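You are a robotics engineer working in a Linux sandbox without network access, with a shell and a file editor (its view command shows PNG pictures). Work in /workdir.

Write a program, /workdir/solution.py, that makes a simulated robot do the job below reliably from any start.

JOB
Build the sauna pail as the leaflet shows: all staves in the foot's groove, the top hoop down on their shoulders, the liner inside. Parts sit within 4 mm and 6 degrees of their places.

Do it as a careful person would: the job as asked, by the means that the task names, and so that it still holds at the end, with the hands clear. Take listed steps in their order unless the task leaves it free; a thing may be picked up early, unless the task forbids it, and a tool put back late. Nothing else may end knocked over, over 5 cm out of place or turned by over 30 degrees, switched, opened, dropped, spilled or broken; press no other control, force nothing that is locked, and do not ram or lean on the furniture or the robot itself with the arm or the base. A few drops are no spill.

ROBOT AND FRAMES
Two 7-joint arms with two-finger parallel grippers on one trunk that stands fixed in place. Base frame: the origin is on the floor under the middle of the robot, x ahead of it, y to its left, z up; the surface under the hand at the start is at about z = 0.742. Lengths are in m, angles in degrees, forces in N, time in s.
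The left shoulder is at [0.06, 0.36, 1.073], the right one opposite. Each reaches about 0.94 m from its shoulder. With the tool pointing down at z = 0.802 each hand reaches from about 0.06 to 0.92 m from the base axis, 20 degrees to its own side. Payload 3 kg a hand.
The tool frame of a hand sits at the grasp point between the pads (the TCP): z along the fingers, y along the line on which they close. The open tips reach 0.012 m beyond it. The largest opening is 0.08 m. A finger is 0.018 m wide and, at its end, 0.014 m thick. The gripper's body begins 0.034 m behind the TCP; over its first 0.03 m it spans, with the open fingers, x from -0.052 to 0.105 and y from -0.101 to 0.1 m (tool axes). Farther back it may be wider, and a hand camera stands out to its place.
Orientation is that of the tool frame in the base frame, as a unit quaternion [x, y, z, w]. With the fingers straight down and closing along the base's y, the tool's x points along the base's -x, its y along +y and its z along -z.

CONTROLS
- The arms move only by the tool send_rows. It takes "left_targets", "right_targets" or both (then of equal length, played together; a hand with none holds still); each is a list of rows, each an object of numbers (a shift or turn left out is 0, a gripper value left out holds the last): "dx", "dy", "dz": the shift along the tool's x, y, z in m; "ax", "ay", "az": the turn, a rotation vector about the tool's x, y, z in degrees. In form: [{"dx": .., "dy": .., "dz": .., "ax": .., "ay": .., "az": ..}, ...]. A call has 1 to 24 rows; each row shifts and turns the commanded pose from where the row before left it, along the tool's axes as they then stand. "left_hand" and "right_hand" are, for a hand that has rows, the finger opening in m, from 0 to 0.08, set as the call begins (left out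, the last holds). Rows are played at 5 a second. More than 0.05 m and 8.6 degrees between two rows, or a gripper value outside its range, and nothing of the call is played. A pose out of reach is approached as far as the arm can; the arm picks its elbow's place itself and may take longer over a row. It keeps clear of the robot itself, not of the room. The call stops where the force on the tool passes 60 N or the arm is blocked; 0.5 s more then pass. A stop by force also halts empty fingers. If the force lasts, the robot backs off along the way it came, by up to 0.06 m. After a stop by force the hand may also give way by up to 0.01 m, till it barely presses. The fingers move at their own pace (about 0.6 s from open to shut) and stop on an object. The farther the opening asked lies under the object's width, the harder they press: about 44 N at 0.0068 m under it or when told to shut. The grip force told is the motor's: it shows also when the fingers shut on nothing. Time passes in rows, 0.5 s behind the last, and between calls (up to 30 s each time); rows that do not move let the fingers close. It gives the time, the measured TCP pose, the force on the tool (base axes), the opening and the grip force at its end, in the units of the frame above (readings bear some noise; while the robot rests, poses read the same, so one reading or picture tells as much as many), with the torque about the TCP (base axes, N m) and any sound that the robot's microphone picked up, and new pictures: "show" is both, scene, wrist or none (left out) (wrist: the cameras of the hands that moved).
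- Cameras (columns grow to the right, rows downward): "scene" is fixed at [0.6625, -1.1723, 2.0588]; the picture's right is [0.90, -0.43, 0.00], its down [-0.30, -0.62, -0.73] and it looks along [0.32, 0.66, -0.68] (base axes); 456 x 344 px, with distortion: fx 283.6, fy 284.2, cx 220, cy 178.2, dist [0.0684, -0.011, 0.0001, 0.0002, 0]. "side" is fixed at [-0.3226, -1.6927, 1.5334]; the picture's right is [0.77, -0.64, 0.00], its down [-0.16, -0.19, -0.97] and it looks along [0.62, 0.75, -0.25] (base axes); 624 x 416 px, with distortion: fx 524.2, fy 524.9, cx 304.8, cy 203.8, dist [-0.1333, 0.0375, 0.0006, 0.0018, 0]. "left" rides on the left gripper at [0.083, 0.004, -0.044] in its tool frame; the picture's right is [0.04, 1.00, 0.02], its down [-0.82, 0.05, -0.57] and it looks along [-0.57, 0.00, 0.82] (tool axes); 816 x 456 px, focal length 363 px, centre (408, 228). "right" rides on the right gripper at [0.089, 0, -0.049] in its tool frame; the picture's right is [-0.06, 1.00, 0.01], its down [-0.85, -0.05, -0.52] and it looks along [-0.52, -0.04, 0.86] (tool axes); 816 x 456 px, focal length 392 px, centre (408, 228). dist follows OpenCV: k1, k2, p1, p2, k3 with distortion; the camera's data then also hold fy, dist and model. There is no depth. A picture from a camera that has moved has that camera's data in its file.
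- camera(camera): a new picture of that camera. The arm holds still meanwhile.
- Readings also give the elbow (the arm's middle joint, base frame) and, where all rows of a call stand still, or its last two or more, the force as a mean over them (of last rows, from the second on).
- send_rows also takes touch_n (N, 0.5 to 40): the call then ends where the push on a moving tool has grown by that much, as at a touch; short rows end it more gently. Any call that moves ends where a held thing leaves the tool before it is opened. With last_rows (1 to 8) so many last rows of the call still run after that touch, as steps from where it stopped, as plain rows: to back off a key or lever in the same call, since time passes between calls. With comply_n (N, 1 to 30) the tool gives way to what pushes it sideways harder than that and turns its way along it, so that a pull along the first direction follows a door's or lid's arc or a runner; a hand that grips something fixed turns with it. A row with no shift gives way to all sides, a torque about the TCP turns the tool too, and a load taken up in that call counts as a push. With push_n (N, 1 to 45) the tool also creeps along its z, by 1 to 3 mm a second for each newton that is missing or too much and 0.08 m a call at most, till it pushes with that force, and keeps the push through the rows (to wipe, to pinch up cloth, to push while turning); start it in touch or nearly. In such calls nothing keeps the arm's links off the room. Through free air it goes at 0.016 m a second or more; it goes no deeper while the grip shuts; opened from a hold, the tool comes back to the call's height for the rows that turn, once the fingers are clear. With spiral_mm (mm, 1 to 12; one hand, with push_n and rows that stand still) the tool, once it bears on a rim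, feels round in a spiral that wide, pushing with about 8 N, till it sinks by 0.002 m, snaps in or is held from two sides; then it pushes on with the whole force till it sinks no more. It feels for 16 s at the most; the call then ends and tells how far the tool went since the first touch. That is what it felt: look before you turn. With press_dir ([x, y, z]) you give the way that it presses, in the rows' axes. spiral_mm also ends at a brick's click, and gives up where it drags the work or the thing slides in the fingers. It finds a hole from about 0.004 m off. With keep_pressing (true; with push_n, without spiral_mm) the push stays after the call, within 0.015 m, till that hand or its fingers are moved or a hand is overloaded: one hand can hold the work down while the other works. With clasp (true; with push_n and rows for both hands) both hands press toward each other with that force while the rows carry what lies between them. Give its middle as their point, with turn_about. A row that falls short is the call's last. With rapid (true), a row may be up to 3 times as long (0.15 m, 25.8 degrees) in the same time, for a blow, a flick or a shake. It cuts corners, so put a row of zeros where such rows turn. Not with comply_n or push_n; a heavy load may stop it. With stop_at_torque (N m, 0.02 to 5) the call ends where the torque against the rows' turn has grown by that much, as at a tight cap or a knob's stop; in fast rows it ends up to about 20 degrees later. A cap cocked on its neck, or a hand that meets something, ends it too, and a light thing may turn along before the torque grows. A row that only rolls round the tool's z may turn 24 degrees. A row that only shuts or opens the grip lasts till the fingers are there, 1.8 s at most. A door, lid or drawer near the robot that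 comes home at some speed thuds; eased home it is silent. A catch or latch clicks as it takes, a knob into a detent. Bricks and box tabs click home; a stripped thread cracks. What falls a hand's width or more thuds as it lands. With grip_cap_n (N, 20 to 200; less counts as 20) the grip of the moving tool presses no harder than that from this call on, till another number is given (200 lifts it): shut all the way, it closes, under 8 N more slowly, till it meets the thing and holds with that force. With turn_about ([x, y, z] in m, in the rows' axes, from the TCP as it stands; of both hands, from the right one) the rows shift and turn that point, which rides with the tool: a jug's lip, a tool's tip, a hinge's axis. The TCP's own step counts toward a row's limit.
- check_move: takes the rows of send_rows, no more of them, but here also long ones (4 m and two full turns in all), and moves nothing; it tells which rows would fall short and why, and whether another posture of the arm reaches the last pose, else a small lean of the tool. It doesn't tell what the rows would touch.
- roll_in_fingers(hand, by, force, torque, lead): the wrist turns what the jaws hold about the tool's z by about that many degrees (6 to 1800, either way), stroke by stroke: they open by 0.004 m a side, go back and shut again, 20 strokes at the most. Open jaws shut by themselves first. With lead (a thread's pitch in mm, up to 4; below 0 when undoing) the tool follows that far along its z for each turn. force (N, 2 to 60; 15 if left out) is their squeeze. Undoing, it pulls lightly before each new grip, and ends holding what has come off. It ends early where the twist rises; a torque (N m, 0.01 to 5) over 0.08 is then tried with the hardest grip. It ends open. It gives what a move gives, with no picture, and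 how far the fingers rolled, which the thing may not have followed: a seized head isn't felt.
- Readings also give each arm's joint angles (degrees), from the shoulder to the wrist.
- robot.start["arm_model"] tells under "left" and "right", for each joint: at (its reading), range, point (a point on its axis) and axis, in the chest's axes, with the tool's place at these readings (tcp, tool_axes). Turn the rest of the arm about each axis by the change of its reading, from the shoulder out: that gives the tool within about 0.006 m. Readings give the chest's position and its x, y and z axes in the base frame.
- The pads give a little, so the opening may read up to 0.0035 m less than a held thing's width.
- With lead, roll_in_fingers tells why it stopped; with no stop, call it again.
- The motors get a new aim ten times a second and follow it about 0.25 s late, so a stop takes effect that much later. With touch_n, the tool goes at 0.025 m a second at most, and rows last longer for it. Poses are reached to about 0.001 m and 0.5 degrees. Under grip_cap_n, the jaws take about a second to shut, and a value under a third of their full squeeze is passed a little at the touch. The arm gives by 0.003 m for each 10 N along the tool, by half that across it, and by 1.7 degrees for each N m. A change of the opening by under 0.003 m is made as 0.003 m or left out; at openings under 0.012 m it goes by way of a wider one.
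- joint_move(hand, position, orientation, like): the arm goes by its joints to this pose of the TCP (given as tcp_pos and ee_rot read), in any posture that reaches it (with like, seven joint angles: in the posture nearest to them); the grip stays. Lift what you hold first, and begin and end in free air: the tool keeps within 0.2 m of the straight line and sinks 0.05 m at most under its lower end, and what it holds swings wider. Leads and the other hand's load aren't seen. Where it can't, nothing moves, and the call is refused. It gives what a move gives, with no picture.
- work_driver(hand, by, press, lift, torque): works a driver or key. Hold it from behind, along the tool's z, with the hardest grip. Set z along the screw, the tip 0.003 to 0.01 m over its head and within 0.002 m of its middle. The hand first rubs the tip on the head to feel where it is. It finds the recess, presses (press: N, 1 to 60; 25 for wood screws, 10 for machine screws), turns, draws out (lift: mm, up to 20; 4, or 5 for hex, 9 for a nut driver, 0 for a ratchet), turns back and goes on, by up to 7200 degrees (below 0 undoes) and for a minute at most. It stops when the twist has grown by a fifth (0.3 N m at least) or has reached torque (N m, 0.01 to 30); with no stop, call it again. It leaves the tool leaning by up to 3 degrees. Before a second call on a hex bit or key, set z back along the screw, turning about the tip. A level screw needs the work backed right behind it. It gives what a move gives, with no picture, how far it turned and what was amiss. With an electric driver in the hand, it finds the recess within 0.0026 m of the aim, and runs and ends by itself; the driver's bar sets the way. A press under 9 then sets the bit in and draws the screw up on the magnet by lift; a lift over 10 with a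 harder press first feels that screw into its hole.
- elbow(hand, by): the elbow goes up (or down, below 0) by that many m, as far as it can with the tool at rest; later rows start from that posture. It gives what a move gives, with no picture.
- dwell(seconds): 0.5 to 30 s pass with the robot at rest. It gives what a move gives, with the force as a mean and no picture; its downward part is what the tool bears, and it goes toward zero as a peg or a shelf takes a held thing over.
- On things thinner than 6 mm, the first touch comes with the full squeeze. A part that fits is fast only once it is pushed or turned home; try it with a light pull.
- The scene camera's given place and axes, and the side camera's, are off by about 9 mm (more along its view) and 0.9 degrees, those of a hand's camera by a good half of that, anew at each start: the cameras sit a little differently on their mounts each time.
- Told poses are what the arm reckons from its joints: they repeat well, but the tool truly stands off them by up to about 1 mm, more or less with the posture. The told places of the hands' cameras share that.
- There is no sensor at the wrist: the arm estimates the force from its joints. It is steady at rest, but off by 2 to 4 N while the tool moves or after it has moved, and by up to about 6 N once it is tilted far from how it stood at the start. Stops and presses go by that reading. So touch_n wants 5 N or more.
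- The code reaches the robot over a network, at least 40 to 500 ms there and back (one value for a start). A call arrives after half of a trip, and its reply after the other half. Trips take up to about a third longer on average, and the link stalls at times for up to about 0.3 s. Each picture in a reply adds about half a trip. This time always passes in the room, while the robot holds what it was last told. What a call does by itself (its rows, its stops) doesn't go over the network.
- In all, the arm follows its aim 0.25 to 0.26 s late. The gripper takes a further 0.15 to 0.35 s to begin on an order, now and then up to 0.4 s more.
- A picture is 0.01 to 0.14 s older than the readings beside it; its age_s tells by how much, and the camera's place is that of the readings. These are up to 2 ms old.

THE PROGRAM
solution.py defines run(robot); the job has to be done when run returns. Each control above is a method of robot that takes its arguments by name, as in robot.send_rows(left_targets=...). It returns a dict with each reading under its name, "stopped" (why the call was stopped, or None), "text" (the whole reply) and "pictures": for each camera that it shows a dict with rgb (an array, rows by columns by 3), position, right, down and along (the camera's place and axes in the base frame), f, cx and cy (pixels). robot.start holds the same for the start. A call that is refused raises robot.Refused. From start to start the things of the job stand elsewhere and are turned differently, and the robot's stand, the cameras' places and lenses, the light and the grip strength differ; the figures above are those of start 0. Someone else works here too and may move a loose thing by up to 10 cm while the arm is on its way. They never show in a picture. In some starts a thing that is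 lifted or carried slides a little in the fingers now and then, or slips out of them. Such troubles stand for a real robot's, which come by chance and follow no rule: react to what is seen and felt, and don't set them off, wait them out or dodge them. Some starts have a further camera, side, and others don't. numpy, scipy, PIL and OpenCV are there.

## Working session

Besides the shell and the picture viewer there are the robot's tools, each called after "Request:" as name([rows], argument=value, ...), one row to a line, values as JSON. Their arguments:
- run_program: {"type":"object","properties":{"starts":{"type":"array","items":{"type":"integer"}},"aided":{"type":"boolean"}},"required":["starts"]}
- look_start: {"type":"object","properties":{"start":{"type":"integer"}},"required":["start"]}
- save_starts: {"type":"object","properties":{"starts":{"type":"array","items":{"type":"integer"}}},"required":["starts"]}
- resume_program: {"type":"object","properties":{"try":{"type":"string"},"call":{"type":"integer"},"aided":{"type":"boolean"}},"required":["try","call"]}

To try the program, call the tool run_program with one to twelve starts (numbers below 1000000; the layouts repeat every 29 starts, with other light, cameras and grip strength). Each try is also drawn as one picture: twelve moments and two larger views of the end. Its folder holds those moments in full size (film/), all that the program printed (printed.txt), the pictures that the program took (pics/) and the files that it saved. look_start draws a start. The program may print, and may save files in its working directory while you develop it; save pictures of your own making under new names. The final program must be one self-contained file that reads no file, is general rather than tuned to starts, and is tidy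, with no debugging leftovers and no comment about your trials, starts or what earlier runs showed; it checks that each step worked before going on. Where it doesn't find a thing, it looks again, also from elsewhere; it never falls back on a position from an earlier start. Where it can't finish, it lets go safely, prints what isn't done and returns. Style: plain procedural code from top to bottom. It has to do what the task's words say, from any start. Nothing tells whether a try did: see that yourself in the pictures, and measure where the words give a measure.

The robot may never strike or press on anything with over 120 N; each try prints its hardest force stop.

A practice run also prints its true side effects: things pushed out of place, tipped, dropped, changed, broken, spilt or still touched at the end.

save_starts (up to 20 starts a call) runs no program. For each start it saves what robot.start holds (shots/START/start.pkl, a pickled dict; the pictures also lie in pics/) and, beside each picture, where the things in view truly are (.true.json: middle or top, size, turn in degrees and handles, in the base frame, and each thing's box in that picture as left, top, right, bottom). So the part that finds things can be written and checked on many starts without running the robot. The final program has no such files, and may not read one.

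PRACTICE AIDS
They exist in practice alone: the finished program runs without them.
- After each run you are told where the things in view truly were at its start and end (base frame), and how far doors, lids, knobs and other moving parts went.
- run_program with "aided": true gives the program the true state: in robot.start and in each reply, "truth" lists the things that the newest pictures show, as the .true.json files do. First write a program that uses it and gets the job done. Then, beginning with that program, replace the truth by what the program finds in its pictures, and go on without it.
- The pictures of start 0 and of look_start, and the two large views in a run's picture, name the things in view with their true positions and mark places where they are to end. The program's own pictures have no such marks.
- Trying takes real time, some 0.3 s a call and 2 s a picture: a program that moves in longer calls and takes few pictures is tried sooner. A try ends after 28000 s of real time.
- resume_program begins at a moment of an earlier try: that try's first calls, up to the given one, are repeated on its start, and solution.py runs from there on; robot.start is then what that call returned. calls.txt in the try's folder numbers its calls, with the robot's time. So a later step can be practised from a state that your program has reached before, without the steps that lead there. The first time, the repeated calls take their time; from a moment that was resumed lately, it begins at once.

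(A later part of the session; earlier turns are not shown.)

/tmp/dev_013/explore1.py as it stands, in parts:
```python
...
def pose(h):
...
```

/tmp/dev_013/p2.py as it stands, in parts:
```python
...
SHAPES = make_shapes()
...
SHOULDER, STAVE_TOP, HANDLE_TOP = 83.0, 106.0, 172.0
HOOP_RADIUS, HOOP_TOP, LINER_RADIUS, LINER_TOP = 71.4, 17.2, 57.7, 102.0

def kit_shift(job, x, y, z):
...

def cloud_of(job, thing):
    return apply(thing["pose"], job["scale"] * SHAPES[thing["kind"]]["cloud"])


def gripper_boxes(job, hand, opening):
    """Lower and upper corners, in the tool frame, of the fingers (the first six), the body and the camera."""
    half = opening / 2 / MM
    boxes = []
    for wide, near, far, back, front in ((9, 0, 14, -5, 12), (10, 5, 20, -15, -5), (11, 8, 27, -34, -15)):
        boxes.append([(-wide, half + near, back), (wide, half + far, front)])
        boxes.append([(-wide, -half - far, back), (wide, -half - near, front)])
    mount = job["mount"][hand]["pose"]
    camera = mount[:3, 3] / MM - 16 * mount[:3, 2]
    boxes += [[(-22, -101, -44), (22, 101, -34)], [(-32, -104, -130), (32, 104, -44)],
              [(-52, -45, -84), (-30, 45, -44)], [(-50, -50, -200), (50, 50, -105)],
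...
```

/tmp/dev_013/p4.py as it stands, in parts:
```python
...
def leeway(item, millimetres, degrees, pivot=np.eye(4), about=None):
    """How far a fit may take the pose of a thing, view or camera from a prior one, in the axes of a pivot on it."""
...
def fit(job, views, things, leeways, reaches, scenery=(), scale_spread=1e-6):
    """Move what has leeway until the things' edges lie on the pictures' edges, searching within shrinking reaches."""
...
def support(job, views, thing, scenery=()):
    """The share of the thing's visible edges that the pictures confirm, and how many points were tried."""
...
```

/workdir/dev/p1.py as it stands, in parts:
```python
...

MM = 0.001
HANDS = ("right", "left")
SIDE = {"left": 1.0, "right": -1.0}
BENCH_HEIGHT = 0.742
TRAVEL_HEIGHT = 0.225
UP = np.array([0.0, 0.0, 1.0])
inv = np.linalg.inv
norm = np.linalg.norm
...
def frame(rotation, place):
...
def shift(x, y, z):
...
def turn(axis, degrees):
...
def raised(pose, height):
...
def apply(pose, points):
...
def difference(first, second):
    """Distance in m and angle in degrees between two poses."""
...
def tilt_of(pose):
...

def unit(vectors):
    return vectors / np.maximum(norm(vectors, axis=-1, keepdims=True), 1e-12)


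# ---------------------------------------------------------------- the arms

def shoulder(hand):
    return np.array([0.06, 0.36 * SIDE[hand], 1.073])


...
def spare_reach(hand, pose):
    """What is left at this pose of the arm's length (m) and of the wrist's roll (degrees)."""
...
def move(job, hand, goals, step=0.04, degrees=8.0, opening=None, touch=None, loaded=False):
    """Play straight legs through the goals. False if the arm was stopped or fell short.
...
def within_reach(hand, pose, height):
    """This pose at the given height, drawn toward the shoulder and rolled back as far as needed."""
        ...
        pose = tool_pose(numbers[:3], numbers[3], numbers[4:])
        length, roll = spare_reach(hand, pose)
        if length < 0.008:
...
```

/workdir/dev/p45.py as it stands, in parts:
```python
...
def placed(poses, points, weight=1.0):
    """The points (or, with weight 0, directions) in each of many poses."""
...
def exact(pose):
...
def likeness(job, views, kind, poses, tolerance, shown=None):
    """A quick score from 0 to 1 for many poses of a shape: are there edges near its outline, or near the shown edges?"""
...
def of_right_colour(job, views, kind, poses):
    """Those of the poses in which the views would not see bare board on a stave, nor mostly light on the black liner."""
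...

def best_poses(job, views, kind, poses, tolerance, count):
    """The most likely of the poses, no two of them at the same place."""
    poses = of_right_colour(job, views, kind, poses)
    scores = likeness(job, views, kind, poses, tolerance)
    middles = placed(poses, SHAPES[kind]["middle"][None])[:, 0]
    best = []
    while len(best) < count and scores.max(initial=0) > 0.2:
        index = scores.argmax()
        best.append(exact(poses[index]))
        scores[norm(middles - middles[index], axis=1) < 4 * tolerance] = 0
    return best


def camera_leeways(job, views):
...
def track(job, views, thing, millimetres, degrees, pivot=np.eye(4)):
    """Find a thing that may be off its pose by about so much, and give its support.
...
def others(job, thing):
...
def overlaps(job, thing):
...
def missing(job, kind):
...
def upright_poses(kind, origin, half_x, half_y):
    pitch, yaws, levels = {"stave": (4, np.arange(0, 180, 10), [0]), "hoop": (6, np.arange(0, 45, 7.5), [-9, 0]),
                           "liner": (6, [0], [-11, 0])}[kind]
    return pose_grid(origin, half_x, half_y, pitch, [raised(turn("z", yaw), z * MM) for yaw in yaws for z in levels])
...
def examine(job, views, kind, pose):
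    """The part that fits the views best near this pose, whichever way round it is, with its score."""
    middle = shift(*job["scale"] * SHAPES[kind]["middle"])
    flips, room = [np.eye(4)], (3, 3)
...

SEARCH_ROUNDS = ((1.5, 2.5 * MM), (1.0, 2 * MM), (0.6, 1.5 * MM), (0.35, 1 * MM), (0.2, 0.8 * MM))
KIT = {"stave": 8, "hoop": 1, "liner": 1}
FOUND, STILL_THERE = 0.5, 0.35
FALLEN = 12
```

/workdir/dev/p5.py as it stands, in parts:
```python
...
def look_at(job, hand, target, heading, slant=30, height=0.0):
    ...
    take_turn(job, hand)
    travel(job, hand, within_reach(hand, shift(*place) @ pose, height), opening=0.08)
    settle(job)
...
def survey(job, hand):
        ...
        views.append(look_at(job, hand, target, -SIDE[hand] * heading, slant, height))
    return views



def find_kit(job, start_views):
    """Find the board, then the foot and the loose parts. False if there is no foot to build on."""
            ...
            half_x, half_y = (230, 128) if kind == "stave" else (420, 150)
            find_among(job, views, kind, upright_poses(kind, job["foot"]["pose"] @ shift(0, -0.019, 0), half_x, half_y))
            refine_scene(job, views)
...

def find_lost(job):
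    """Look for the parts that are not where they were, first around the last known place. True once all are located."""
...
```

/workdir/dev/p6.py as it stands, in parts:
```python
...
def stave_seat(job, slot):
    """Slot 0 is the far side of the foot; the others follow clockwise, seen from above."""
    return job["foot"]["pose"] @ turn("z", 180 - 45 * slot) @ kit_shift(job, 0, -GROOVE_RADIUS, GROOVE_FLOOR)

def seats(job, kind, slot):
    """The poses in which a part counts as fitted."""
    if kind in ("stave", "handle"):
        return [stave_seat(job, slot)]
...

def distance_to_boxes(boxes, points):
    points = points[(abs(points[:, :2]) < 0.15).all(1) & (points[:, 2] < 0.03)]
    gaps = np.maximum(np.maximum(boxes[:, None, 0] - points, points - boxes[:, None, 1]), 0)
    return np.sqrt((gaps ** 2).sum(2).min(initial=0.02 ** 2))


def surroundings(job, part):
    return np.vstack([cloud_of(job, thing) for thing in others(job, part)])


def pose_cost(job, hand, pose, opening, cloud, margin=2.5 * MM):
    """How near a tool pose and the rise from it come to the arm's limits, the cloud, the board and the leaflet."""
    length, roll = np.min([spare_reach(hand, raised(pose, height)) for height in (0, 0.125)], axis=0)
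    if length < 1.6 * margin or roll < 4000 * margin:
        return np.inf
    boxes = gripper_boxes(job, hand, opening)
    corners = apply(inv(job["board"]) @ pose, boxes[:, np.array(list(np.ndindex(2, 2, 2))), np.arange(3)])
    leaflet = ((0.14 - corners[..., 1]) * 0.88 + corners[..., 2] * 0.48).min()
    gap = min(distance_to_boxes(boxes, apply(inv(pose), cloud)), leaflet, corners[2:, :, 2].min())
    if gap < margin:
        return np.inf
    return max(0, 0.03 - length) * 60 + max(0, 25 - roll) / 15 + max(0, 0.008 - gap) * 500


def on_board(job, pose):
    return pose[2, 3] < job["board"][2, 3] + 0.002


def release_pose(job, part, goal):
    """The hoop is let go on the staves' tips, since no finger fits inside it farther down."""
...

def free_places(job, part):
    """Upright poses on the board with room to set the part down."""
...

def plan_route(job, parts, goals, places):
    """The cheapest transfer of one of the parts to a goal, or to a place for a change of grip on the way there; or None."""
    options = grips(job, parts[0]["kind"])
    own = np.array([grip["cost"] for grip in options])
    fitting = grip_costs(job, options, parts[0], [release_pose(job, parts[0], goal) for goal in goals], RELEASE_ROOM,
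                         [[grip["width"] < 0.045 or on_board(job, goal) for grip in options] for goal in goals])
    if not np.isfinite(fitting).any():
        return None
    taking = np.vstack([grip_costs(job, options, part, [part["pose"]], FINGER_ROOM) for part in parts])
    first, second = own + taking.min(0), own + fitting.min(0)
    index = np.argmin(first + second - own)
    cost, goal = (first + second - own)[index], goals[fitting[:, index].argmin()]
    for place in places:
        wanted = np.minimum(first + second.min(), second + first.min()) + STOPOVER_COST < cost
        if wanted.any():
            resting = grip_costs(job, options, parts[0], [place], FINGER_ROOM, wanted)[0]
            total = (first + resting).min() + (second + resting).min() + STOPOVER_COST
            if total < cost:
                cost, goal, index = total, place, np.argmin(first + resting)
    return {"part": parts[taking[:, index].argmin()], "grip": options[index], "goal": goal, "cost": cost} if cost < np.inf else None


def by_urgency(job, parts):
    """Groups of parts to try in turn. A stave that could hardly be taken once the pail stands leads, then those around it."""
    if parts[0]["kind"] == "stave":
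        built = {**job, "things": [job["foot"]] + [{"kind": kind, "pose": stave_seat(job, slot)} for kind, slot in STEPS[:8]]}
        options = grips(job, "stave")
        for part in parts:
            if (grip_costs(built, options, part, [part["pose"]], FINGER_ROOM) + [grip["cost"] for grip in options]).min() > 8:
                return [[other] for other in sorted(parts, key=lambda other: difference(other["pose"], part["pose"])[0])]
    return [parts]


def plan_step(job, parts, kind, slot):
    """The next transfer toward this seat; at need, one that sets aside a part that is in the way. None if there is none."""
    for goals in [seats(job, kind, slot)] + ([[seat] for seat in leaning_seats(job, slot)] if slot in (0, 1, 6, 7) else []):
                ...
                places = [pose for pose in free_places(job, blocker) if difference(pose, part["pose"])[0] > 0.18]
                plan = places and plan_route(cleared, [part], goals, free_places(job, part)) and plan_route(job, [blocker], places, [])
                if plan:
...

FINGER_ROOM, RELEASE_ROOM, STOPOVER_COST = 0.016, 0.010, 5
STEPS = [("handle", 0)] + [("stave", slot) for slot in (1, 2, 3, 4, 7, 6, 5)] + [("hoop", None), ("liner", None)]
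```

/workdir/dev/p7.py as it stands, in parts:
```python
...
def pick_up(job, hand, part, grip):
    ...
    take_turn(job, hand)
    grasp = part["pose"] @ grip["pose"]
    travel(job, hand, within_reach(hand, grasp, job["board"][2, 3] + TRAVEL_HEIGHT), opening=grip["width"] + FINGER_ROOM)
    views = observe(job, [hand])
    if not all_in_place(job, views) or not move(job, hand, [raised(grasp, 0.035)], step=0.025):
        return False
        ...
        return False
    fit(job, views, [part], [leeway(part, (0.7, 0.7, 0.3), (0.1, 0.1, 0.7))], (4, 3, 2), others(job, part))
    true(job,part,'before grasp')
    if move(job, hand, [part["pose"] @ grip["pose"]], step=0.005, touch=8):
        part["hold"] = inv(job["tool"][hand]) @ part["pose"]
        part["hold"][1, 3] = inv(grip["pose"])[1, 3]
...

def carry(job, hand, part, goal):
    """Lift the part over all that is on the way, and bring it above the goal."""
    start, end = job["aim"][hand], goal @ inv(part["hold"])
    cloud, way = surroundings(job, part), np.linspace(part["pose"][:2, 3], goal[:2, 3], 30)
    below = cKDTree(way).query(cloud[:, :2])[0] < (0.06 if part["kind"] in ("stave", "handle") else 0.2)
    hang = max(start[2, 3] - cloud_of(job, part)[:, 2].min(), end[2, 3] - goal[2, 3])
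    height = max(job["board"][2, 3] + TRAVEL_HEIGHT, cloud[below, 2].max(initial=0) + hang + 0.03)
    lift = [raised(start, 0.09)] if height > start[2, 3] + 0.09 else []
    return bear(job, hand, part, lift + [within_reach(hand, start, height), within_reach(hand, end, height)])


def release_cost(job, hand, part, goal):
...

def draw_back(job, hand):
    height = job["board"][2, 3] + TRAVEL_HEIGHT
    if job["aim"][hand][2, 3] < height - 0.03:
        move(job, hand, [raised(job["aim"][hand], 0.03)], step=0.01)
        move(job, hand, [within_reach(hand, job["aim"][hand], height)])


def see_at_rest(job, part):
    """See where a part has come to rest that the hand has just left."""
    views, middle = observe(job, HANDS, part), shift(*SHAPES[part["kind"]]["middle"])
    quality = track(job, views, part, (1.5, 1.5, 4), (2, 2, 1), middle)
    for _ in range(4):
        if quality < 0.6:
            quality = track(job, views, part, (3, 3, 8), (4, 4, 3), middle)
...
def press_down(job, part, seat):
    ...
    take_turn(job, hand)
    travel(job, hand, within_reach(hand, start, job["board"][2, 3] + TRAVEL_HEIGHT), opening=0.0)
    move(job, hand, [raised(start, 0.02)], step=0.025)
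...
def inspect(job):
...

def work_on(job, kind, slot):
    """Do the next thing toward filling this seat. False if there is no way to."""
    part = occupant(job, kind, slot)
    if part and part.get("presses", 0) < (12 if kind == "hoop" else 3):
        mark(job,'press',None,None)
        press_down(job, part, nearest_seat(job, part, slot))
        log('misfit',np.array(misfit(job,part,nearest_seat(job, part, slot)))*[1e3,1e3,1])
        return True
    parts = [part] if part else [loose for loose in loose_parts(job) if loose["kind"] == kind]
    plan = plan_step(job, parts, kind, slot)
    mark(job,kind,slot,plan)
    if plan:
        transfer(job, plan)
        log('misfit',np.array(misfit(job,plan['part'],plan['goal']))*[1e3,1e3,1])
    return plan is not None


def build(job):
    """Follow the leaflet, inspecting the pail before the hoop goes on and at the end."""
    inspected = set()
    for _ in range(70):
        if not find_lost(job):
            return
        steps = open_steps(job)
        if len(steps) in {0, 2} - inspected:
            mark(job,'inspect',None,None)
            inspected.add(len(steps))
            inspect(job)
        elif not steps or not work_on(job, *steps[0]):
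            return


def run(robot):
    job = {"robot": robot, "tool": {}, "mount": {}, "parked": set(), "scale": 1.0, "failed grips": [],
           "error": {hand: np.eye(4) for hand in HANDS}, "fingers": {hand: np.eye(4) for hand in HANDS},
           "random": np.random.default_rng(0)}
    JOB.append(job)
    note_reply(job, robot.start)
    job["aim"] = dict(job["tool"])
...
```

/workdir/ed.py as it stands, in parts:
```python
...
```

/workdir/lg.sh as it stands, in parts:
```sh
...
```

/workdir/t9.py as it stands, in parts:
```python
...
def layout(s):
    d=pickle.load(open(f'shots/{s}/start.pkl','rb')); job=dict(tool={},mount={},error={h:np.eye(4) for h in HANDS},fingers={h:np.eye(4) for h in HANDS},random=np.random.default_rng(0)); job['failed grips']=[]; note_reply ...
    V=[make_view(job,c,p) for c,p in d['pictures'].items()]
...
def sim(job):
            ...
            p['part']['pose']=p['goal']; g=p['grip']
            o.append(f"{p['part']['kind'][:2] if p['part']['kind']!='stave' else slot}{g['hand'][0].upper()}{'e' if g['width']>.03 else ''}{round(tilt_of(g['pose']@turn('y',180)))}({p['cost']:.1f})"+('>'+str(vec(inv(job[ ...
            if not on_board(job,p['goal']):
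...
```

```bash
cd /workdir && cat > t19.py <<'E'
from t9 import *
job=layout(2)
far=job['things'][7]
job['things']=[t for i,t in enumerate(job['things']) if i not in(5,6)]
job['things'][0]['pose']=stave_seat(job,0)
O=grips(job,'stave'); cloud=surroundings(job,far)
for g in O:
    P=far['pose']@g['pose']; l,r=np.min([spare_reach(g['hand'],raised(P,h)) for h in (0,.125)],axis=0)
    if l>-.01:
        b=gripper_boxes(job,g['hand'],g['width']+FINGER_ROOM)
        if g['width']>.03 or abs(g['pose'][0,3])<.003: print(g['hand'],round(g['width']*1e3),round(tilt_of(P@turn('y',180))),round(l*1e3,1),round(r),round(distance_to_boxes(b,apply(inv(P),cloud))*1e3,1),pose_cost(job,g['hand'],P,g['width']+FINGER_ROOM,cloud))
E
python3 t19.py; sh lg.sh 014_start2 | head -40
```

```text
right 59 35 -6.9 72 15.9 inf
right 59 42 1.0 59 17.7 inf
right 59 50 3.6 39 20.0 inf
right 59 58 2.6 18 10.8 inf
right 59 35 -6.9 71 15.9 inf
right 59 42 1.0 85 17.7 inf
right 59 50 3.6 103 20.0 inf
right 59 58 2.6 124 20.0 inf
left 59 42 -5.7 82 17.7 inf
left 59 50 -1.5 64 20.0 inf
left 59 58 -7.2 32 7.1 inf
left 59 42 -5.7 64 17.7 inf
left 59 50 -1.5 83 20.0 inf
left 59 58 -7.2 114 20.0 inf
#### 014_start2

[38] ===== handle 0 right w 38 cost 3.6 [-144. -118. -180.] -> [1.22 -0.86 0.4 ]
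[66] ===== stave 1 left w 59 cost 10.6 stop [-150. -6. -6.] -> [0.63 0.52 0.7 ]
[94] ===== stave 1 right w 59 cost 18.5 stop [-139. 58. 8.]
[103] LOST stave [-138.8 58.31 0.14 0.06 0.04 7.87]
[103] FAILED True
[105] SHORT right [-0.37 0.63 1.36 3.36 -0.23 -2.92] [16.9, 71.2, 10.7, 48.2, -43.9, 24.9, -134.1] [0.01 80.5 ] -> [202.32 0.17 52.87]
[116] ===== stave 1 right w 8 cost 9.4 stop [-144. -53. 0.] -> [0.76 0.77 0.41]
[143] ===== stave 1 right w 8 cost 3.0 [-61. -129. -90.]
[153] stop r 316.9 stopped in row 4 (right hand): the held thing left the tool; the commanded pose is now the measured one [2.0, -1.1, -1.2] 0.0 
[153] FAILED False
[159] rest 0.4 [0.41 87.5 ] [0.37 119.5 ] -> [206.31 17.16 136.41]
[159] ===== stave 1 right w 8 cost 3.6 [-60. -134. -89.]
[162] LOST stave [-60.39 -133.84 18.15 -6.96 -1.59 -88.59]
[162] LOST stave [-0.38 -128.94 0.43 0.3 -0.06 -90.65]
[162] FAILED False -> [206.03 17.16 136.39]
[210] ===== end
[210] OPEN [('stave', 1), ('stave', 2), ('stave', 3), ('stave', 4), ('stave', 7), ('stave', 6), ('stave', 5), ('hoop', None), ('liner', None)]
```

```bash
cd /workdir && cp -r dev dev_bak1 && cat > /tmp/e.py <<'E'
import sys; sys.path.insert(0,'/workdir')
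from ed import *
# ---- p1: wrist
fn('p1','spare_reach','''
def wrist_of(hand, pose):
    """With the elbow up: the wrist's middle in the tool frame, and the forearm's direction in the base frame."""
    along = pose[:3, 2]
    flange = pose[:3, 3] - HAND_LENGTH * along - shoulder(hand)
    wrist = flange - WRIST_OFFSET * square_to(along, flange)
    length = norm(wrist)
    bend = np.arccos(np.clip((length ** 2 + FOREARM ** 2 - UPPER_ARM ** 2) / (2 * length * FOREARM), -1, 1)) + 0.21
    forearm = unit(np.cos(bend) * wrist / length - np.sin(bend) * square_to(wrist / length, UP))
    return -HAND_LENGTH * UP - WRIST_OFFSET * square_to(along, forearm) @ pose[:3, :3], forearm


def spare_reach(hand, pose):
    """What is left at this pose of the arm's length (m), of the wrist's roll and of its bend and twist (degrees)."""
    wrist, forearm = wrist_of(hand, pose)
    roll = np.degrees(np.arctan2(-wrist[1], wrist[0])) - 45 * SIDE[hand]
    bend = angle_between(forearm, pose[:3, 2])
    twist = angle_between(square_to(forearm, pose[:3, 2]), square_to(forearm, -UP))
    return (UPPER_ARM + FOREARM - norm(apply(pose, wrist) - shoulder(hand)), 164 - abs((roll + 180) % 360 - 180),
            min(bend, 135 - twist))
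''')
fn('p1','tilt_of','''
def angle_between(first, second):
    return np.degrees(np.arccos(np.clip(first @ second, -1, 1)))


def tilt_of(pose):
    return angle_between(pose[:3, 2], UP)
''')
fn('p1','unit','''
def unit(vectors):
    return vectors / np.maximum(norm(vectors, axis=-1, keepdims=True), 1e-12)


def square_to(axis, vector):
    """The direction nearest to the vector that is at right angles to the axis."""
    return unit(vector - (vector @ axis) * axis)
''')
sub('p1','length, roll = spare_reach(hand, pose)','length, roll, _ = spare_reach(hand, pose)',
 'TRAVEL_HEIGHT = 0.225\n','TRAVEL_HEIGHT = 0.225\nUPPER_ARM, FOREARM, WRIST_OFFSET, HAND_LENGTH = 0.3266, 0.3928, 0.088, 0.2073\n')
E
python3 /tmp/e.py && cat > t20.py <<'E'
from rp import *
import ut
for d in sys.argv[1:]:
    R=Run(d); E=[]
    for n,k,r in R.rec:
        if n=='send_rows':
            h='left' if 'left_targets' in k else 'right'
            P=frame(Rotation.from_quat(r[h+'_ee_rot']).as_matrix(),r[h+'_tcp_pos']); q=r[h+'_joint angles']
            w,f=wrist_of(h,P); l,ro,b=spare_reach(h,P)
            E.append([q[2],q[3],l*1e3,abs(q[4]),angle_between(square_to(f,P[:3,2]),square_to(f,-UP)),q[5],angle_between(f,P[:3,2]),164-abs(q[6]+45),ro])
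    E=np.array(E); print(d,'j3 j4 spare | j5 m | j6 m | j7spare m'); print(E[np.argsort(E[:,2])[:60:10]].round(0)); print(E[np.argsort(-abs(E[:,7]-E[:,8]))[:30:10]].round(0))
E
python3 t20.py 014_start2 014_start16
```

```text
014_start2 j3 j4 spare | j5 m | j6 m | j7spare m
[[  7.  42.   6.  44.  39.  27.  24.  81.  84.]
 [  2.  47.  11.  12.  10.  93.  93. 163. 163.]
 [ -8.  56.  22.   2.   9.  70.  70.  59.  56.]
 [  5.  61.  32.  10.   3.  31.  31. 110. 113.]
 [ 25.  63.  39.  46.  20.  47.  41.  82.  74.]
 [ 33.  73.  54.   6.  31.  46.  50. 136. 117.]]
[[ 33.  73.  54.   6.  31.  46.  50. 136. 117.]
 [-14. 102. 143.  10.  30.  24.  26.  66.  50.]
 [ 24.  75.  63.  14.   6.  65.  64.  74.  64.]]
014_start16 j3 j4 spare | j5 m | j6 m | j7spare m
[[  4.  40.   4.  39.  43.  65.  66.  17.  20.]
 [ -9.  48.  12.  17.  10.  99.  99.  89.  87.]
 [  5.  50.  13.  41.  47.  56.  57.  24.  28.]
 [ -7.  56.  23.   4.   5.  40.  41. 111. 107.]
 [ 37.  57.  28.  44.   9.  58.  51.  71.  59.]
 [ 16.  62.  32.   6.  29.  32.  34. 161. 155.]]
[[-37. 160. 410.   1.  35.  39.  46. 145. 113.]
 [ 92.  61.  42.  86.   6.  80.  53.  36.   9.]
 [ 69.  44.  12. 106.  10. 129. 100. 102.  87.]]
```

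```bash
cd /workdir && cat > /tmp/e.py <<'E'
import sys; sys.path.insert(0,'/workdir')
from ed import *
# ---- constants
sub('p45','''
SEARCH_ROUNDS = ((1.5, 2.5 * MM), (1.0, 2 * MM), (0.6, 1.5 * MM), (0.35, 1 * MM), (0.2, 0.8 * MM))
KIT = {"stave": 8, "hoop": 1, "liner": 1}
FOUND, STILL_THERE = 0.5, 0.35
FALLEN = 12
''','\n')
sub('p6','''
FINGER_ROOM, RELEASE_ROOM, STOPOVER_COST = 0.016, 0.010, 5
STEPS = [("handle", 0)] + [("stave", slot) for slot in (1, 2, 3, 4, 7, 6, 5)] + [("hoop", None), ("liner", None)]
''','')
sub('p1','''MM = 0.001
HANDS = ("right", "left")
SIDE = {"left": 1.0, "right": -1.0}
BENCH_HEIGHT = 0.742
TRAVEL_HEIGHT = 0.225
UPPER_ARM, FOREARM, WRIST_OFFSET, HAND_LENGTH = 0.3266, 0.3928, 0.088, 0.2073
UP =''','''# The leaflet's order. Slot 0 is the far side of the foot; the others follow clockwise, seen from above.
STEPS = [("handle", 0)] + [("stave", slot) for slot in (1, 2, 3, 4, 7, 6, 5)] + [("hoop", None), ("liner", None)]
STAVES = ("stave", "handle")
KIT = {"stave": 8, "hoop": 1, "liner": 1}

HANDS = ("right", "left")
SIDE = {"left": 1.0, "right": -1.0}
UPPER_ARM, FOREARM, WRIST_OFFSET, HAND_LENGTH = 0.3266, 0.3928, 0.088, 0.2073
BENCH_HEIGHT = 0.742
TRAVEL_HEIGHT = 0.225                     # of the tool over the board
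FINGER_ROOM, RELEASE_ROOM = 0.016, 0.010  # how much wider than a part the fingers open
FOUND, STILL_THERE = 0.5, 0.35            # shares of a part's edges that the pictures have to confirm
FALLEN = 8                                # degrees of tilt from which a stave no longer stands
STOPOVER_COST = 5
SEARCH_ROUNDS = ((1.5, 0.0025), (1.0, 0.002), (0.6, 0.0015), (0.35, 0.001), (0.2, 0.0008))

MM = 0.001
UP =''')
sub('p6','''    """Slot 0 is the far side of the foot; the others follow clockwise, seen from above."""\n''','')
sub('p6','("stave", "handle")','STAVES'); sub('p7','("stave", "handle")','STAVES')
# ---- p2
open('/workdir/dev/p2.py','a').write('''

def arm_boxes(job, hand, pose, opening):
    """The gripper's boxes, followed by three for the wrist."""
    wrist = wrist_of(hand, pose)[0]
    middles = wrist + np.outer((-0.07, 0, 0.07), unit(np.cross(wrist, UP)))
    return np.concatenate([gripper_boxes(job, hand, opening), np.stack([middles - 0.045, middles + 0.045], 1)])


def corners_of(boxes):
    return boxes[:, np.array(list(np.ndindex(2, 2, 2))), np.arange(3)]
''')
sub('p2','''HOOP_RADIUS, HOOP_TOP, LINER''','''BOARD_MIDDLE, BOARD_HALF, BOARD_THICKNESS = np.array([0.0, -19.0]), np.array([366.0, 135.0]), 11.5
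HOOP_RADIUS, HOOP_TOP, LINER''')
fn('p2','cloud_of','''
def cloud_of(job, thing):
    return apply(thing["pose"], job["scale"] * SHAPES[thing["kind"]]["cloud"])


def middle_of(job, kind):
    return shift(*job["scale"] * SHAPES[kind]["middle"])


def off_board(job, points, margin=0.0):
    """Which points are not over the board, nor within so many mm of it."""
    local = apply(inv(job["board"]), points)[..., :2] / (job["scale"] * MM)
    return (abs(local - BOARD_MIDDLE) > BOARD_HALF + margin).any(-1)
''')
# ---- p45
fn('p45','best_poses','''
def best_poses(job, views, kind, poses, tolerance, count):
    """The most likely of the poses, no two of them at the same place."""
    poses = np.concatenate([of_right_colour(job, views, kind, poses[first:first + 20000]) for first in range(0, len(poses), 20000)])
    scores = likeness(job, views, kind, poses, tolerance)
    middles = placed(poses, SHAPES[kind]["middle"][None])[:, 0]
    best = []
    while len(best) < count and scores.max(initial=0) > 0.2:
        index = scores.argmax()
        best.append(exact(poses[index]))
        scores[norm(middles - middles[index], axis=1) < 4 * tolerance] = 0
    return best
''')
sub('p45','(4, np.arange(0, 180, 10), [0])','(4, np.arange(0, 180, 10), [-BOARD_THICKNESS, 0])','(6, [0], [-11, 0])','(6, [0], [-BOARD_THICKNESS, 0])',
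  'middle = shift(*job["scale"] * SHAPES[kind]["middle"])','middle = middle_of(job, kind)')
fn('p45','find_among','''
def find_among(job, views, kind, pose_sets):
    """Take into the scene the missing parts of a kind that the views show near any of these poses, the clearest first."""
    doubtful = []
    for poses in pose_sets:
        if missing(job, kind):
            for pose in best_poses(job, views, kind, poses, (2.5 if kind == "stave" else 3.6) * MM, 3 * missing(job, kind) + 12):
                if missing(job, kind) and not overlaps(job, {"kind": kind, "pose": pose}):
                    part = examine(job, views, kind, pose)
                    (job["things"] if part["score"] > 0.68 and not overlaps(job, part) else doubtful).append(part)
    for part in sorted(doubtful, key=lambda part: -part["score"]):
        if missing(job, kind) and part["score"] > FOUND and not overlaps(job, part):
            if not any(thing["kind"] == part["kind"] == "handle" for thing in job["things"]):
                job["things"].append(part)
''')
# ---- p5
fn('p5','travel','''
def aloft(job, hand, pose, height=0.0):
    """This pose within reach, at the given height or else as high as needed to pass over everything on the board."""
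    lowest = apply(pose, corners_of(arm_boxes(job, hand, pose, 0.08)))[..., 2].min()
    clear = job["board"][2, 3] + TRAVEL_HEIGHT + max(0.0, pose[2, 3] - lowest - 0.025)
    return within_reach(hand, pose, max(height, clear))


def travel(job, hand, goal, opening=None):
    """Take the empty hand to above the goal, over the top of everything on the board."""
    start, end = aloft(job, hand, job["aim"][hand]), aloft(job, hand, goal, goal[2, 3])
    if job["aim"][hand][2, 3] < start[2, 3] - 0.003:
        move(job, hand, [start])
    return move(job, hand, [end], opening=opening) or move(job, hand, [end], opening=opening)
''')
sub('p5','travel(job, hand, within_reach(hand, shift(*place) @ pose, height), opening=0.08)','travel(job, hand, shift(*place[:2], height) @ pose, opening=0.08)',
  'upright_poses(kind, job["foot"]["pose"] @ shift(0, -0.019, 0), half_x, half_y))','[upright_poses(kind, job["foot"]["pose"] @ kit_shift(job, *BOARD_MIDDLE, 0), half_x, half_y)])',
  '    return views\n\n\n\ndef find_kit','    return views\n\n\ndef find_kit')
fn('p5','find_lost','''
def search_around(job, pose, expected=None):
    """Look for all missing parts around a pose: an expected one about there, any upright nearby, staves toppled or lying."""
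    local = inv(job["board"]) @ pose
    origin = job["board"] @ shift(*local[:2, 3], 0) @ turn("z", np.degrees(np.arctan2(local[1, 0], local[0, 0])))
    views = look_around(job, raised(origin, 0.04)[:3, 3])
    all_in_place(job, views)
    if expected and settles(job, views, expected) > 0.6 and not overlaps(job, expected):
        job["things"].append(expected)
    for kind in KIT:
        pose_sets = [upright_poses(kind, origin, 150, 150)] if missing(job, kind) else []
        if kind == "stave" and pose_sets:
            tilts = [side * tilt for side in (-1, 1) for tilt in range(10, 100, 8)]
            pose_sets += [fallen_poses(job, origin, 45, range(-30, 31, 10), tilts, (-12, 0, 12), (-10, 0, 10))] if expected else []
            pose_sets += [fallen_poses(job, origin, 150, range(0, 360, 10), (70, 80, 90), [0], (-10, 0, 12, 26))]
        find_among(job, views, kind, pose_sets)
    log('SEARCHED',vec(local)[:2],{k:missing(job,k) for k in KIT},[vec(inv(job['board'])@t['pose']).round() for t in job['things'] if tilt_of(t['pose'])>FALLEN])


def find_missing(job):
    """Look for the parts that are not located, first where they were last, then all over the board."""
    sweep = [job["board"] @ shift(x, -0.02, 0) for x in (-0.12, 0.12, -0.36, 0.36)]
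    while any(missing(job, kind) for kind in KIT) and (job["lost"] or sweep):
        expected = job["lost"].pop(0) if job["lost"] else None
        search_around(job, expected["pose"] if expected else sweep.pop(0), expected)
    job["lost"].clear()
''')
fn('p5','lose','''
def settles(job, views, part):
    """Track a part that may have sunk, slid or tipped a little, more widely if need be, and give its support."""
    quality = track(job, views, part, (1.5, 1.5, 4), (2, 2, 1), middle_of(job, part["kind"]))
    for _ in range(4):
        if quality < 0.6:
            quality = track(job, views, part, (3, 3, 8), (4, 4, 3), middle_of(job, part["kind"]))
    log('rest',round(quality,2),*[np.array(support(job,[v],part,others(job,part))) for v in views]); true(job,part,'rest')
    return quality


def lose(job, part):
    log('LOST',part['kind'],vec(inv(job['board'])@part['pose']))
    job["lost"].append(part)
    job["things"] = [thing for thing in job["things"] if thing is not part]
''')
# ---- p6
fn('p6','grips','''
def upright_grips(job, kind, heading, lean):
    """Staves are held by the faces or the edges of their top, hoop and liner by the wall: tool pose, width (mm), cost."""
    cost = (lean / 20) ** 2
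    if kind == "stave":
        faces = [(tips_at(kit_shift(job, aside, 1.2, 85), heading, lean), 7.4, cost + (aside / 13) ** 2)
                 for aside in (0, -7, 7, -13, 13, -19, 19, -24, 24)]
        edge = kit_shift(job, 0, -2.5, SHOULDER) @ turn("z", heading + 90)
        return faces + [(tips_at(edge @ shift(back * MM * np.sin(np.radians(lean)), 0, 0), 0, lean), 57, cost + back / 5)
                        for back in (5, 10)]
    if kind == "handle":
        return [(tips_at(kit_shift(job, 0, 1, 138), heading, lean), 6.1, cost),
                (tips_at(kit_shift(job, 0, 1, 147), heading + 90, lean), 36.4, cost + 2)]
    radius, height, wall = (HOOP_RADIUS, HOOP_TOP - 10, 2.2) if kind == "hoop" else (LINER_RADIUS, LINER_TOP - 15, 4)
    return [(tips_at(turn("z", yaw) @ kit_shift(job, 0, radius, height), heading, lean), wall, 3 * cost) for yaw in range(0, 360, 45)]


def fallen_grips(job, part, heading, lean):
    """A fallen stave is held by its edges, with the fingertips just short of its underside."""
    upper = np.sign(part["pose"][2, 1])
    spots = [(-4.9 * upper, height, 57.5, ((height - 60) / 25) ** 2) for height in (50, 62, 72, 90)]
    spots += [(1 - 5 * upper, 156, 36.4, 2)] if part["kind"] == "handle" else []
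    return [(tips_at(kit_shift(job, 0, y + upper, z) @ turn("x", -90 * upper), heading + 90, lean), width, cost + (lean / 35) ** 2)
            for y, z, width, cost in spots]


def grips(job, part):
    """Ways to hold a part: the hand, the tool's pose in the part's frame, the held width and a cost."""
    kind, options = part["kind"], []
    attitudes = list(product((0, 180), (0, -8, 8, -15, 15, -20, 20, -25, 25, -30, 30, -35, 35, -42, 42, -50, 50, -58, 58)))
    for heading, lean in attitudes:
        options += upright_grips(job, kind, heading, lean)
    for heading, lean in attitudes if has_fallen(part) else ():
        options += fallen_grips(job, part, heading, lean)
    own = job["scale"] * SHAPES[kind]["cloud"]
    return [{"hand": hand, "pose": pose, "width": width * MM * job["scale"], "name": (kind, hand, index),
             "cost": cost + 1.5 * job["failed grips"].count((kind, hand, index))}
            for hand in HANDS for index, (pose, width, cost) in enumerate(options)
            if distance_to_boxes(gripper_boxes(job, hand, 0.0)[6:], apply(inv(pose), own)) > 5 * MM]


def has_fallen(part):
    return part["kind"] in STAVES and tilt_of(part["pose"]) > FALLEN
''')
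fn('p6','distance_to_boxes','''
def distance_to_boxes(boxes, points):
    """The least distance from the points to the boxes, up to 10 mm."""
    points = points[points[:, 2] < 0.022]
    points = points[((points > boxes[:, 0].min(0) - 0.01) & (points < boxes[:, 1].max(0) + 0.01)).all(1)]
    gaps = np.maximum(np.maximum(boxes[:, None, 0] - points, points - boxes[:, None, 1]), 0)
    return np.sqrt((gaps ** 2).sum(2).min(initial=0.01 ** 2))
''')
fn('p6','pose_cost','''
def pose_cost(job, hand, pose, opening, cloud, margin=2.5 * MM):
    """How near a tool pose and the rise from it come to the arm's limits, the cloud, the board and the leaflet."""
    if tilt_of(pose) < 115:
        return np.inf
    length, roll, bend = np.min([spare_reach(hand, raised(pose, height)) for height in (0, 0.125)], axis=0)
    if length < 1.6 * margin or roll < 4000 * margin or bend < 3000 * margin:
        return np.inf
    boxes = arm_boxes(job, hand, pose, opening)
    corners = apply(pose, corners_of(boxes))
    _, depths, heights = apply(inv(job["board"]), corners).transpose(2, 0, 1)
    gap = min(((0.14 - depths) * 0.88 + heights * 0.48).min(), heights[2:].min())
    if gap < margin or (heights[:2] + BOARD_THICKNESS * MM * off_board(job, corners[:2], 8)).min() < margin - 0.004:
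        return np.inf
    gap = min(gap, distance_to_boxes(boxes, apply(inv(pose), cloud)))
    if gap < margin:
        return np.inf
    return max(0, 0.03 - length) * 60 + max(0, 25 - roll) / 15 + max(0, 25 - bend) / 8 + max(0, 0.008 - gap) * 500
''')
fn('p6','on_board','''
def on_board(job, pose):
    """Whether a part's pose is outside the foot."""
    return norm((pose - job["foot"]["pose"])[:2, 3]) > 0.08
''')
fn('p6','free_places','''
def free_places(job, part, lying=False):
    """Poses on the board with room to set the part down: upright, or lying with the same face up as now."""
    tree, attitude = cKDTree(surroundings(job, part)[:, :2]), np.eye(4)
    if part["kind"] in STAVES:
        spots, yaws = [(0, -125), (60, -125), (215, -110), (225, -45), (225, 20), (300, -90), (300, 0)], range(0, 360, 45)
    else:
        spots, yaws = product((250, 290), (-85, -20, 40)), (0, 22)
    if lying:
        attitude = kit_shift(job, 0, 0, 4.9) @ turn("x", 90 * np.sign(part["pose"][2, 1])) @ kit_shift(job, 0, 0, -50)
    spots = sorted({(side * x, y) for x, y in spots for side in (-1, 1)}, key=norm)
    poses = [job["board"] @ kit_shift(job, x, y, 0) @ turn("z", yaw) @ attitude for x, y in spots for yaw in yaws]
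    return [pose for pose in poses if tree.query(cloud_of(job, {**part, "pose": pose})[:, :2])[0].min() > 0.012]


def place_cost(job, part, place):
    """A stave is best stood where it would neither leave the board nor meet another stave if it toppled."""
    if part["kind"] not in STAVES or not on_board(job, place) or tilt_of(place) > FALLEN:
        return 0.0
    neighbours = [apply(inv(place), other["pose"][:3, 3]) for other in loose_parts(job) if other is not part and other["kind"] in STAVES]
    hits = any(abs(x) < 0.06 and abs(y) < 0.12 for x, y, _ in neighbours)
    return 1.5 * hits + 2.0 * off_board(job, apply(place, [(0, -0.06, 0), (0, 0.06, 0)])).any()
''')
fn('p6','plan_route','''
def plan_route(job, parts, goals, places):
    """The cheapest transfer of one of the parts to a goal, or to a place for a change of grip on the way there; or None."""
    options = grips(job, parts[0])
    own = np.array([grip["cost"] for grip in options])
    taking = np.vstack([grip_costs(job, options, part, [part["pose"]], FINGER_ROOM) for part in parts])
    if not goals or not np.isfinite(taking).any():
        return None
    wanted = np.array([[grip["width"] < 0.045 or on_board(job, goal) for grip in options] for goal in goals])
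    fitting = grip_costs(job, options, parts[0], [release_pose(job, parts[0], goal) for goal in goals], RELEASE_ROOM,
                         wanted & (np.isfinite(taking.min(0)) | bool(places)))
    fitting += [[place_cost(job, parts[0], goal)] for goal in goals]
    first, second = own + taking.min(0), own + fitting.min(0)
    index = np.argmin(first + second - own)
    cost, goal = (first + second - own)[index], goals[fitting[:, index].argmin()]
    for place in places:
        extra = STOPOVER_COST + place_cost(job, parts[0], place)
        wanted = np.minimum(first + second.min(), second + first.min()) + extra < cost
        if wanted.any():
            resting = grip_costs(job, options, parts[0], [place], FINGER_ROOM, wanted)[0]
            total = (first + resting).min() + (second + resting).min() + extra
            if total < cost:
                cost, goal, index = total, place, np.argmin(first + resting)
    return {"part": parts[taking[:, index].argmin()], "grip": options[index], "goal": goal, "cost": cost} if cost < np.inf else None


def plan_raising(job):
    """The next transfer toward standing a fallen stave up again, the uppermost first; or None."""
    for part in sorted(filter(has_fallen, loose_parts(job)), key=lambda part: -cloud_of(job, part)[:, 2].mean()):
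        goals = free_places(job, part)
        plan = plan_route(job, [part], goals, []) or plan_route(job, [part], goals, free_places(job, part, lying=True))
        if plan:
            return plan
    return None
''')
sub('p6','options = grips(job, "stave")','options = grips(job, parts[0])',
 'plan = places and plan_route(cleared, [part], goals, free_places(job, part)) and plan_route(job, [blocker], places, [])','plan = plan_route(cleared, [part], goals, free_places(job, part)) and plan_route(job, [blocker], places, [])')
# ---- p7
sub('p7','travel(job, hand, within_reach(hand, grasp, job["board"][2, 3] + TRAVEL_HEIGHT), opening=','travel(job, hand, grasp, opening=',
 'travel(job, hand, within_reach(hand, start, job["board"][2, 3] + TRAVEL_HEIGHT), opening=0.0)','travel(job, hand, start, opening=0.0)',
 '''    fit(job, views, [part], [leeway(part, (0.7, 0.7, 0.3), (0.1, 0.1, 0.7))], (4, 3, 2), others(job, part))
''','''    room = (0.7, 0.7) if has_fallen(part) else ((0.7, 0.7, 0.3), (0.1, 0.1, 0.7))
    fit(job, views, [part], [leeway(part, *room)], (4, 3, 2), others(job, part))
''',
 '''    if move(job, hand, [part["pose"] @ grip["pose"]], step=0.005, touch=8):
''','''    grasp = part["pose"] @ grip["pose"]
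    move(job, hand, [grasp], step=0.005, touch=8)
    if difference(job["tool"][hand], grasp)[0] < 0.004:
''',
 '"failed grips": [],','"failed grips": [], "lost": [],')
fn('p7','carry','''
def carry(job, hand, part, goal):
    """Lift the part over all that is on the way, and bring it above the goal."""
    start, end = job["aim"][hand], goal @ inv(part["hold"])
    cloud, way = surroundings(job, part), np.linspace(part["pose"][:2, 3], goal[:2, 3], 30)
    below = cKDTree(way).query(cloud[:, :2])[0] < (0.06 if part["kind"] in STAVES and not has_fallen(part) else 0.2)
    hang = max(start[2, 3] - cloud_of(job, part)[:, 2].min(), end[2, 3] - goal[2, 3])
    height = max(cloud[below, 2].max(initial=0) + hang + 0.03, aloft(job, hand, start)[2, 3], aloft(job, hand, end)[2, 3])
    lift = [raised(start, 0.09)] if height > start[2, 3] + 0.09 else []
    return bear(job, hand, part, lift + [within_reach(hand, start, height), within_reach(hand, end, height)])
''')
fn('p7','draw_back','''
def draw_back(job, hand):
    clear = aloft(job, hand, job["aim"][hand])
    if job["aim"][hand][2, 3] < clear[2, 3] - 0.03:
        move(job, hand, [raised(job["aim"][hand], 0.03)], step=0.01)
        move(job, hand, [clear])
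''')
fn('p7','see_at_rest','''
def see_at_rest(job, part):
    """See where a part has come to rest that the hand has just left."""
    if settles(job, observe(job, HANDS, part), part) < FOUND:
        lose(job, part)
''')
fn('p7','work_on','''
def work_on(job, kind, slot):
    """Do the next thing toward filling this seat. False if there is no way to."""
    part = occupant(job, kind, slot)
    if part and part.get("presses", 0) < (12 if kind == "hoop" else 3):
        mark(job,'press',None,None)
        press_down(job, part, nearest_seat(job, part, slot))
        log('misfit',np.array(misfit(job,part,nearest_seat(job, part, slot)))*[1e3,1e3,1])
        return True
    parts = [part] if part else [loose for loose in loose_parts(job) if loose["kind"] == kind and not has_fallen(loose)]
    plan = plan_raising(job) or (plan_step(job, parts, kind, slot) if parts else None)
    mark(job,kind,slot,plan)
    if plan:
        transfer(job, plan)
        log('misfit',np.array(misfit(job,plan['part'],plan['goal']))*[1e3,1e3,1])
    return plan is not None
''')
fn('p7','build','''
def build(job):
    """Follow the leaflet, inspecting the pail before the hoop goes on and at the end."""
    inspected, stuck = set(), 0
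    find_missing(job)
    for _ in range(80):
        steps = open_steps(job)
        if len(steps) in {0, 2} - inspected:
            mark(job,'inspect',None,None)
            inspected.add(len(steps))
            inspect(job)
        elif not steps or stuck > 2:
            return
        elif not work_on(job, *steps[0]):
            stuck += 1
            inspect(job)
            find_missing(job)
        if job["lost"]:
            mark(job,'search',None,None)
            find_missing(job)
''')
E
python3 /tmp/e.py && sh mk.sh && sed -i "s/job\['failed grips'\]=\[\];/job['failed grips']=[]; job['lost']=[];/" t9.py && (timeout 570 python3 t9.py 0 1 2 3 4 5 6 7 8 > /tmp/a.txt 2>&1 & timeout 570 python3 t9.py 9 10 11 12 13 14 15 16 17 18 > /tmp/b.txt 2>&1; wait; cat /tmp/a.txt /tmp/b.txt)
```

```text
0 11 [ 0.8  -0.27] haRe15(2.6) 1R15(2.4) 2R0(0.0) 3R0(0.0) 4R8(0.4) 7R25(2.2) 6R0(2.2) 5Re25(8.7)>[ -60 -125   90] 5R0(0.0) hoR0(1.5) P11234566 liR0(1.8) 28
1 11 [0.77 0.02] haR8(10.5)>[   0 -128   90] haLe25(4.2) 1R15(2.1) 2R8(0.2) 3R0(0.0) 4L0(0.0) 7L15(2.2) 6L0(0.0) 5Re20(7.1)>[ -61 -128   90] 5L0(0.0) hoL0(0.0) P72234567 liR0(1.7) 34
2 11 [ 0.81 -0.14] haRe25(3.6) 1Le20(9.2)>[   0 -129  -90] 1R20(7.9)>[309   0  45] 1R15(1.6) 2R8(0.9) 3R0(1.0) 4R0(0.0) 7R0(16.3)>[   0 -129  180] 7L42(9.3)T5 6R15(0.6) st5:NONE hoL25(5.9) P11235556 liR0(0.0) 67
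3 11 [ 0.71 -0.26] haR15(0.6) 1R20(2.4) 2R0(0.0) 3R0(0.0) 4R0(0.0) 7R20(2.0) 6R8(0.3) 5R0(0.2) hoR0(0.0) P71234567 liR0(1.8) 37
4 11 [ 0.73 -0.16] haRe0(2.5) 1R15(2.7) 2R0(0.0) 3R0(0.0) 4R0(0.0) 7R20(1.6) 6R0(0.0) 5Re20(7.1)>[ -57 -119   90] 5R0(0.1) hoL8(1.3) P11234567 liR0(1.9) 44
5 11 [ 0.75 -0.11] haR20(1.8) 1R8(3.6) 2R0(0.0) 3R0(0.1) 4R8(1.8) 7R25(2.3) 6L15(1.6) 5Le20(7.0)>[ -59 -122   90] 5R0(0.0) hoL0(0.3) P11234566 liR0(1.9) 43
6 11 [ 0.74 -0.02] haLe20(4.7) 1R8(2.6) 2R0(0.0) 3R0(0.0) 4L8(0.2) 7L15(1.9) 6R8(1.8) 5R15(0.9) hoR0(0.0) P11234567 liR0(1.8) 36
7 11 [0.74 0.07] haL25(2.5) 1R15(2.9) 2R8(0.2) 3L0(0.0) 4L0(0.0) 7L20(2.2) 6Re8(6.2)>[ -57 -119   90] 6L0(0.0) 5Re15(6.6)>[ -57 -119   90] 5L0(0.1) hoL0(0.0) P72234567 liR0(1.9) 45
8 11 [ 0.73 -0.2 ] haR0(0.0) 1R15(2.7) 2R0(0.0) 3R0(0.0) 4R0(0.0) 7R25(2.6) 6R0(0.0) 5R15(3.4) hoR0(0.0) P71234567 liR0(1.9) 40
9 11 [0.78 0.06] haR0(8.6)>[   0 -129  -90] haL30(3.6) 1R30(3.9) 2R15(0.6) 3L0(0.0) 4L0(1.0) 7L15(1.6) 6Re8(6.4)>[ -62 -129   90] 6L0(0.0) 5Re25(7.8)>[ -62 -129  -90] 5L0(0.0) hoL0(0.0) P72234567 liR0(2.1) 32
10 11 [ 0.71 -0.36] haR0(0.0) 1R20(2.2) 2R0(0.0) 3R0(0.0) 4R8(0.2) 7R8(3.8) 6R0(0.0) 5R8(2.6) hoR8(1.0) P71234567 liR0(1.8) 37
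11 11 [ 0.77 -0.05] haRe25(3.6) 1R15(1.6) 2R0(0.0) 3R0(0.0) 4L8(0.2) 7L15(2.0) 6R15(2.0) 5L25(8.0)>[  62 -129   90] 5R0(0.0) hoL0(0.0) P11234566 liR0(1.7) 34
12 11 [ 0.81 -0.21] haRe20(3.0) 1R15(2.7) 2R0(0.0) 3R0(0.0) 4R0(0.1) 7R25(3.0) 6Re15(6.7)>[ -58 -121   90] 6R8(0.2) 5Re25(8.2)>[ -58 -121   90] 5R0(0.0) hoL0(5.0)>[-280  -82    0] hoR0(0.0) P11234566 liR8(2.5) 39
13 11 [ 0.76 -0.14] haR15(1.6) 1R25(1.9) 2R0(0.0) 3R0(0.0) 4R0(0.0) 7R25(1.9) 6R0(0.1) 5Re25(8.2)>[ -58 -121   90] 5R0(0.0) hoL8(1.9) P11234566 liR0(1.9) 37
14 11 [ 0.7  -0.21] haR0(0.0) 1R15(2.0) 2R0(0.0) 3R0(0.0) 4R8(0.4) 7R15(2.2) 6R0(0.0) 5R0(0.4) hoR0(0.0) P71234567 liR0(1.8) 40
15 11 [ 0.73 -0.28] haR8(0.2) 1R15(2.2) 2R0(0.0) 3R0(0.0) 4R0(0.0) 7R15(2.7) 6R0(0.0) 5R20(5.5) hoR20(4.5) P71234567 liR0(1.7) 35
16 11 [0.78 0.02] haLe25(5.4) 1R20(2.5) 2R8(0.2) 3R0(0.0) 4L0(0.0) 7L25(1.9) 6R20(1.7) liR20(4.6)>[293 -86  22] 5Re20(7.4)>[ -61 -126   90] 5L0(0.0) hoL0(0.0) P72234567 liR0(1.8) 34
17 11 [ 0.79 -0.09] haRe25(3.6) 1R25(1.9) 2R0(0.1) 3R0(0.0) 4R0(0.3) 7R35(5.5) 6Re20(7.3)>[ -61 -127  -90] 6R8(0.2) 5Le20(7.4)>[ -61 -127  -90] 5R0(0.0) hoL0(1.5) P12234566 liR0(1.8) 36
18 11 [ 0.73 -0.2 ] haR8(0.2) 1R15(2.1) 2R0(0.0) 3R0(0.0) 4R0(0.0) 7R35(3.4) 6R0(0.0) 5R8(2.8) hoL15(2.9) P71234567 liR0(1.8) 37
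```

```bash
cd /workdir && cat > t19.py <<'E'
from t9 import *
job=layout(2)
far=job['things'][7]
job['things']=[t for i,t in enumerate(job['things']) if i not in(5,6)]
job['things'][0]['pose']=stave_seat(job,0)
O=grips(job,far); cloud=surroundings(job,far)
for g in O:
    P=far['pose']@g['pose']; l,r,bd=np.min([spare_reach(g['hand'],raised(P,h)) for h in (0,.125)],axis=0)
    if l>-.001:
        b=arm_boxes(job,g['hand'],P,g['width']+FINGER_ROOM)
        print(g['hand'],round(g['width']*1e3),round(tilt_of(P@turn('y',180))),round(l*1e3,1),round(r),round(bd),round(distance_to_boxes(b,apply(inv(P),cloud))*1e3,1),apply(inv(job['board'])@P,corners_of(b))[...,2].min(1)[-3:],pose_cost(job,g['hand'],P,g['width']+FINGER_ROOM,cloud))
E
python3 t19.py
```

```text
right 59 42 0.6 58 33 10.0 [0.12 0.16 0.2 ] inf
right 59 42 2.6 56 32 10.0 [0.12 0.16 0.21] inf
right 59 50 1.8 36 27 10.0 [0.11 0.16 0.22] inf
right 59 50 3.4 33 26 10.0 [0.11 0.17 0.22] inf
right 59 58 -0.8 13 26 10.0 [0.11 0.17 0.23] inf
right 59 58 0.9 10 27 10.0 [0.12 0.17 0.23] inf
right 59 42 0.6 85 33 10.0 [0.12 0.16 0.2 ] inf
right 59 42 2.6 87 32 10.0 [0.12 0.16 0.21] inf
right 59 50 1.8 104 27 10.0 [0.11 0.16 0.22] inf
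right 59 50 3.4 106 26 10.0 [0.11 0.17 0.22] inf
right 59 58 -0.8 126 26 10.0 [0.11 0.17 0.23] inf
right 59 58 0.9 128 27 10.0 [0.12 0.17 0.23] inf
```

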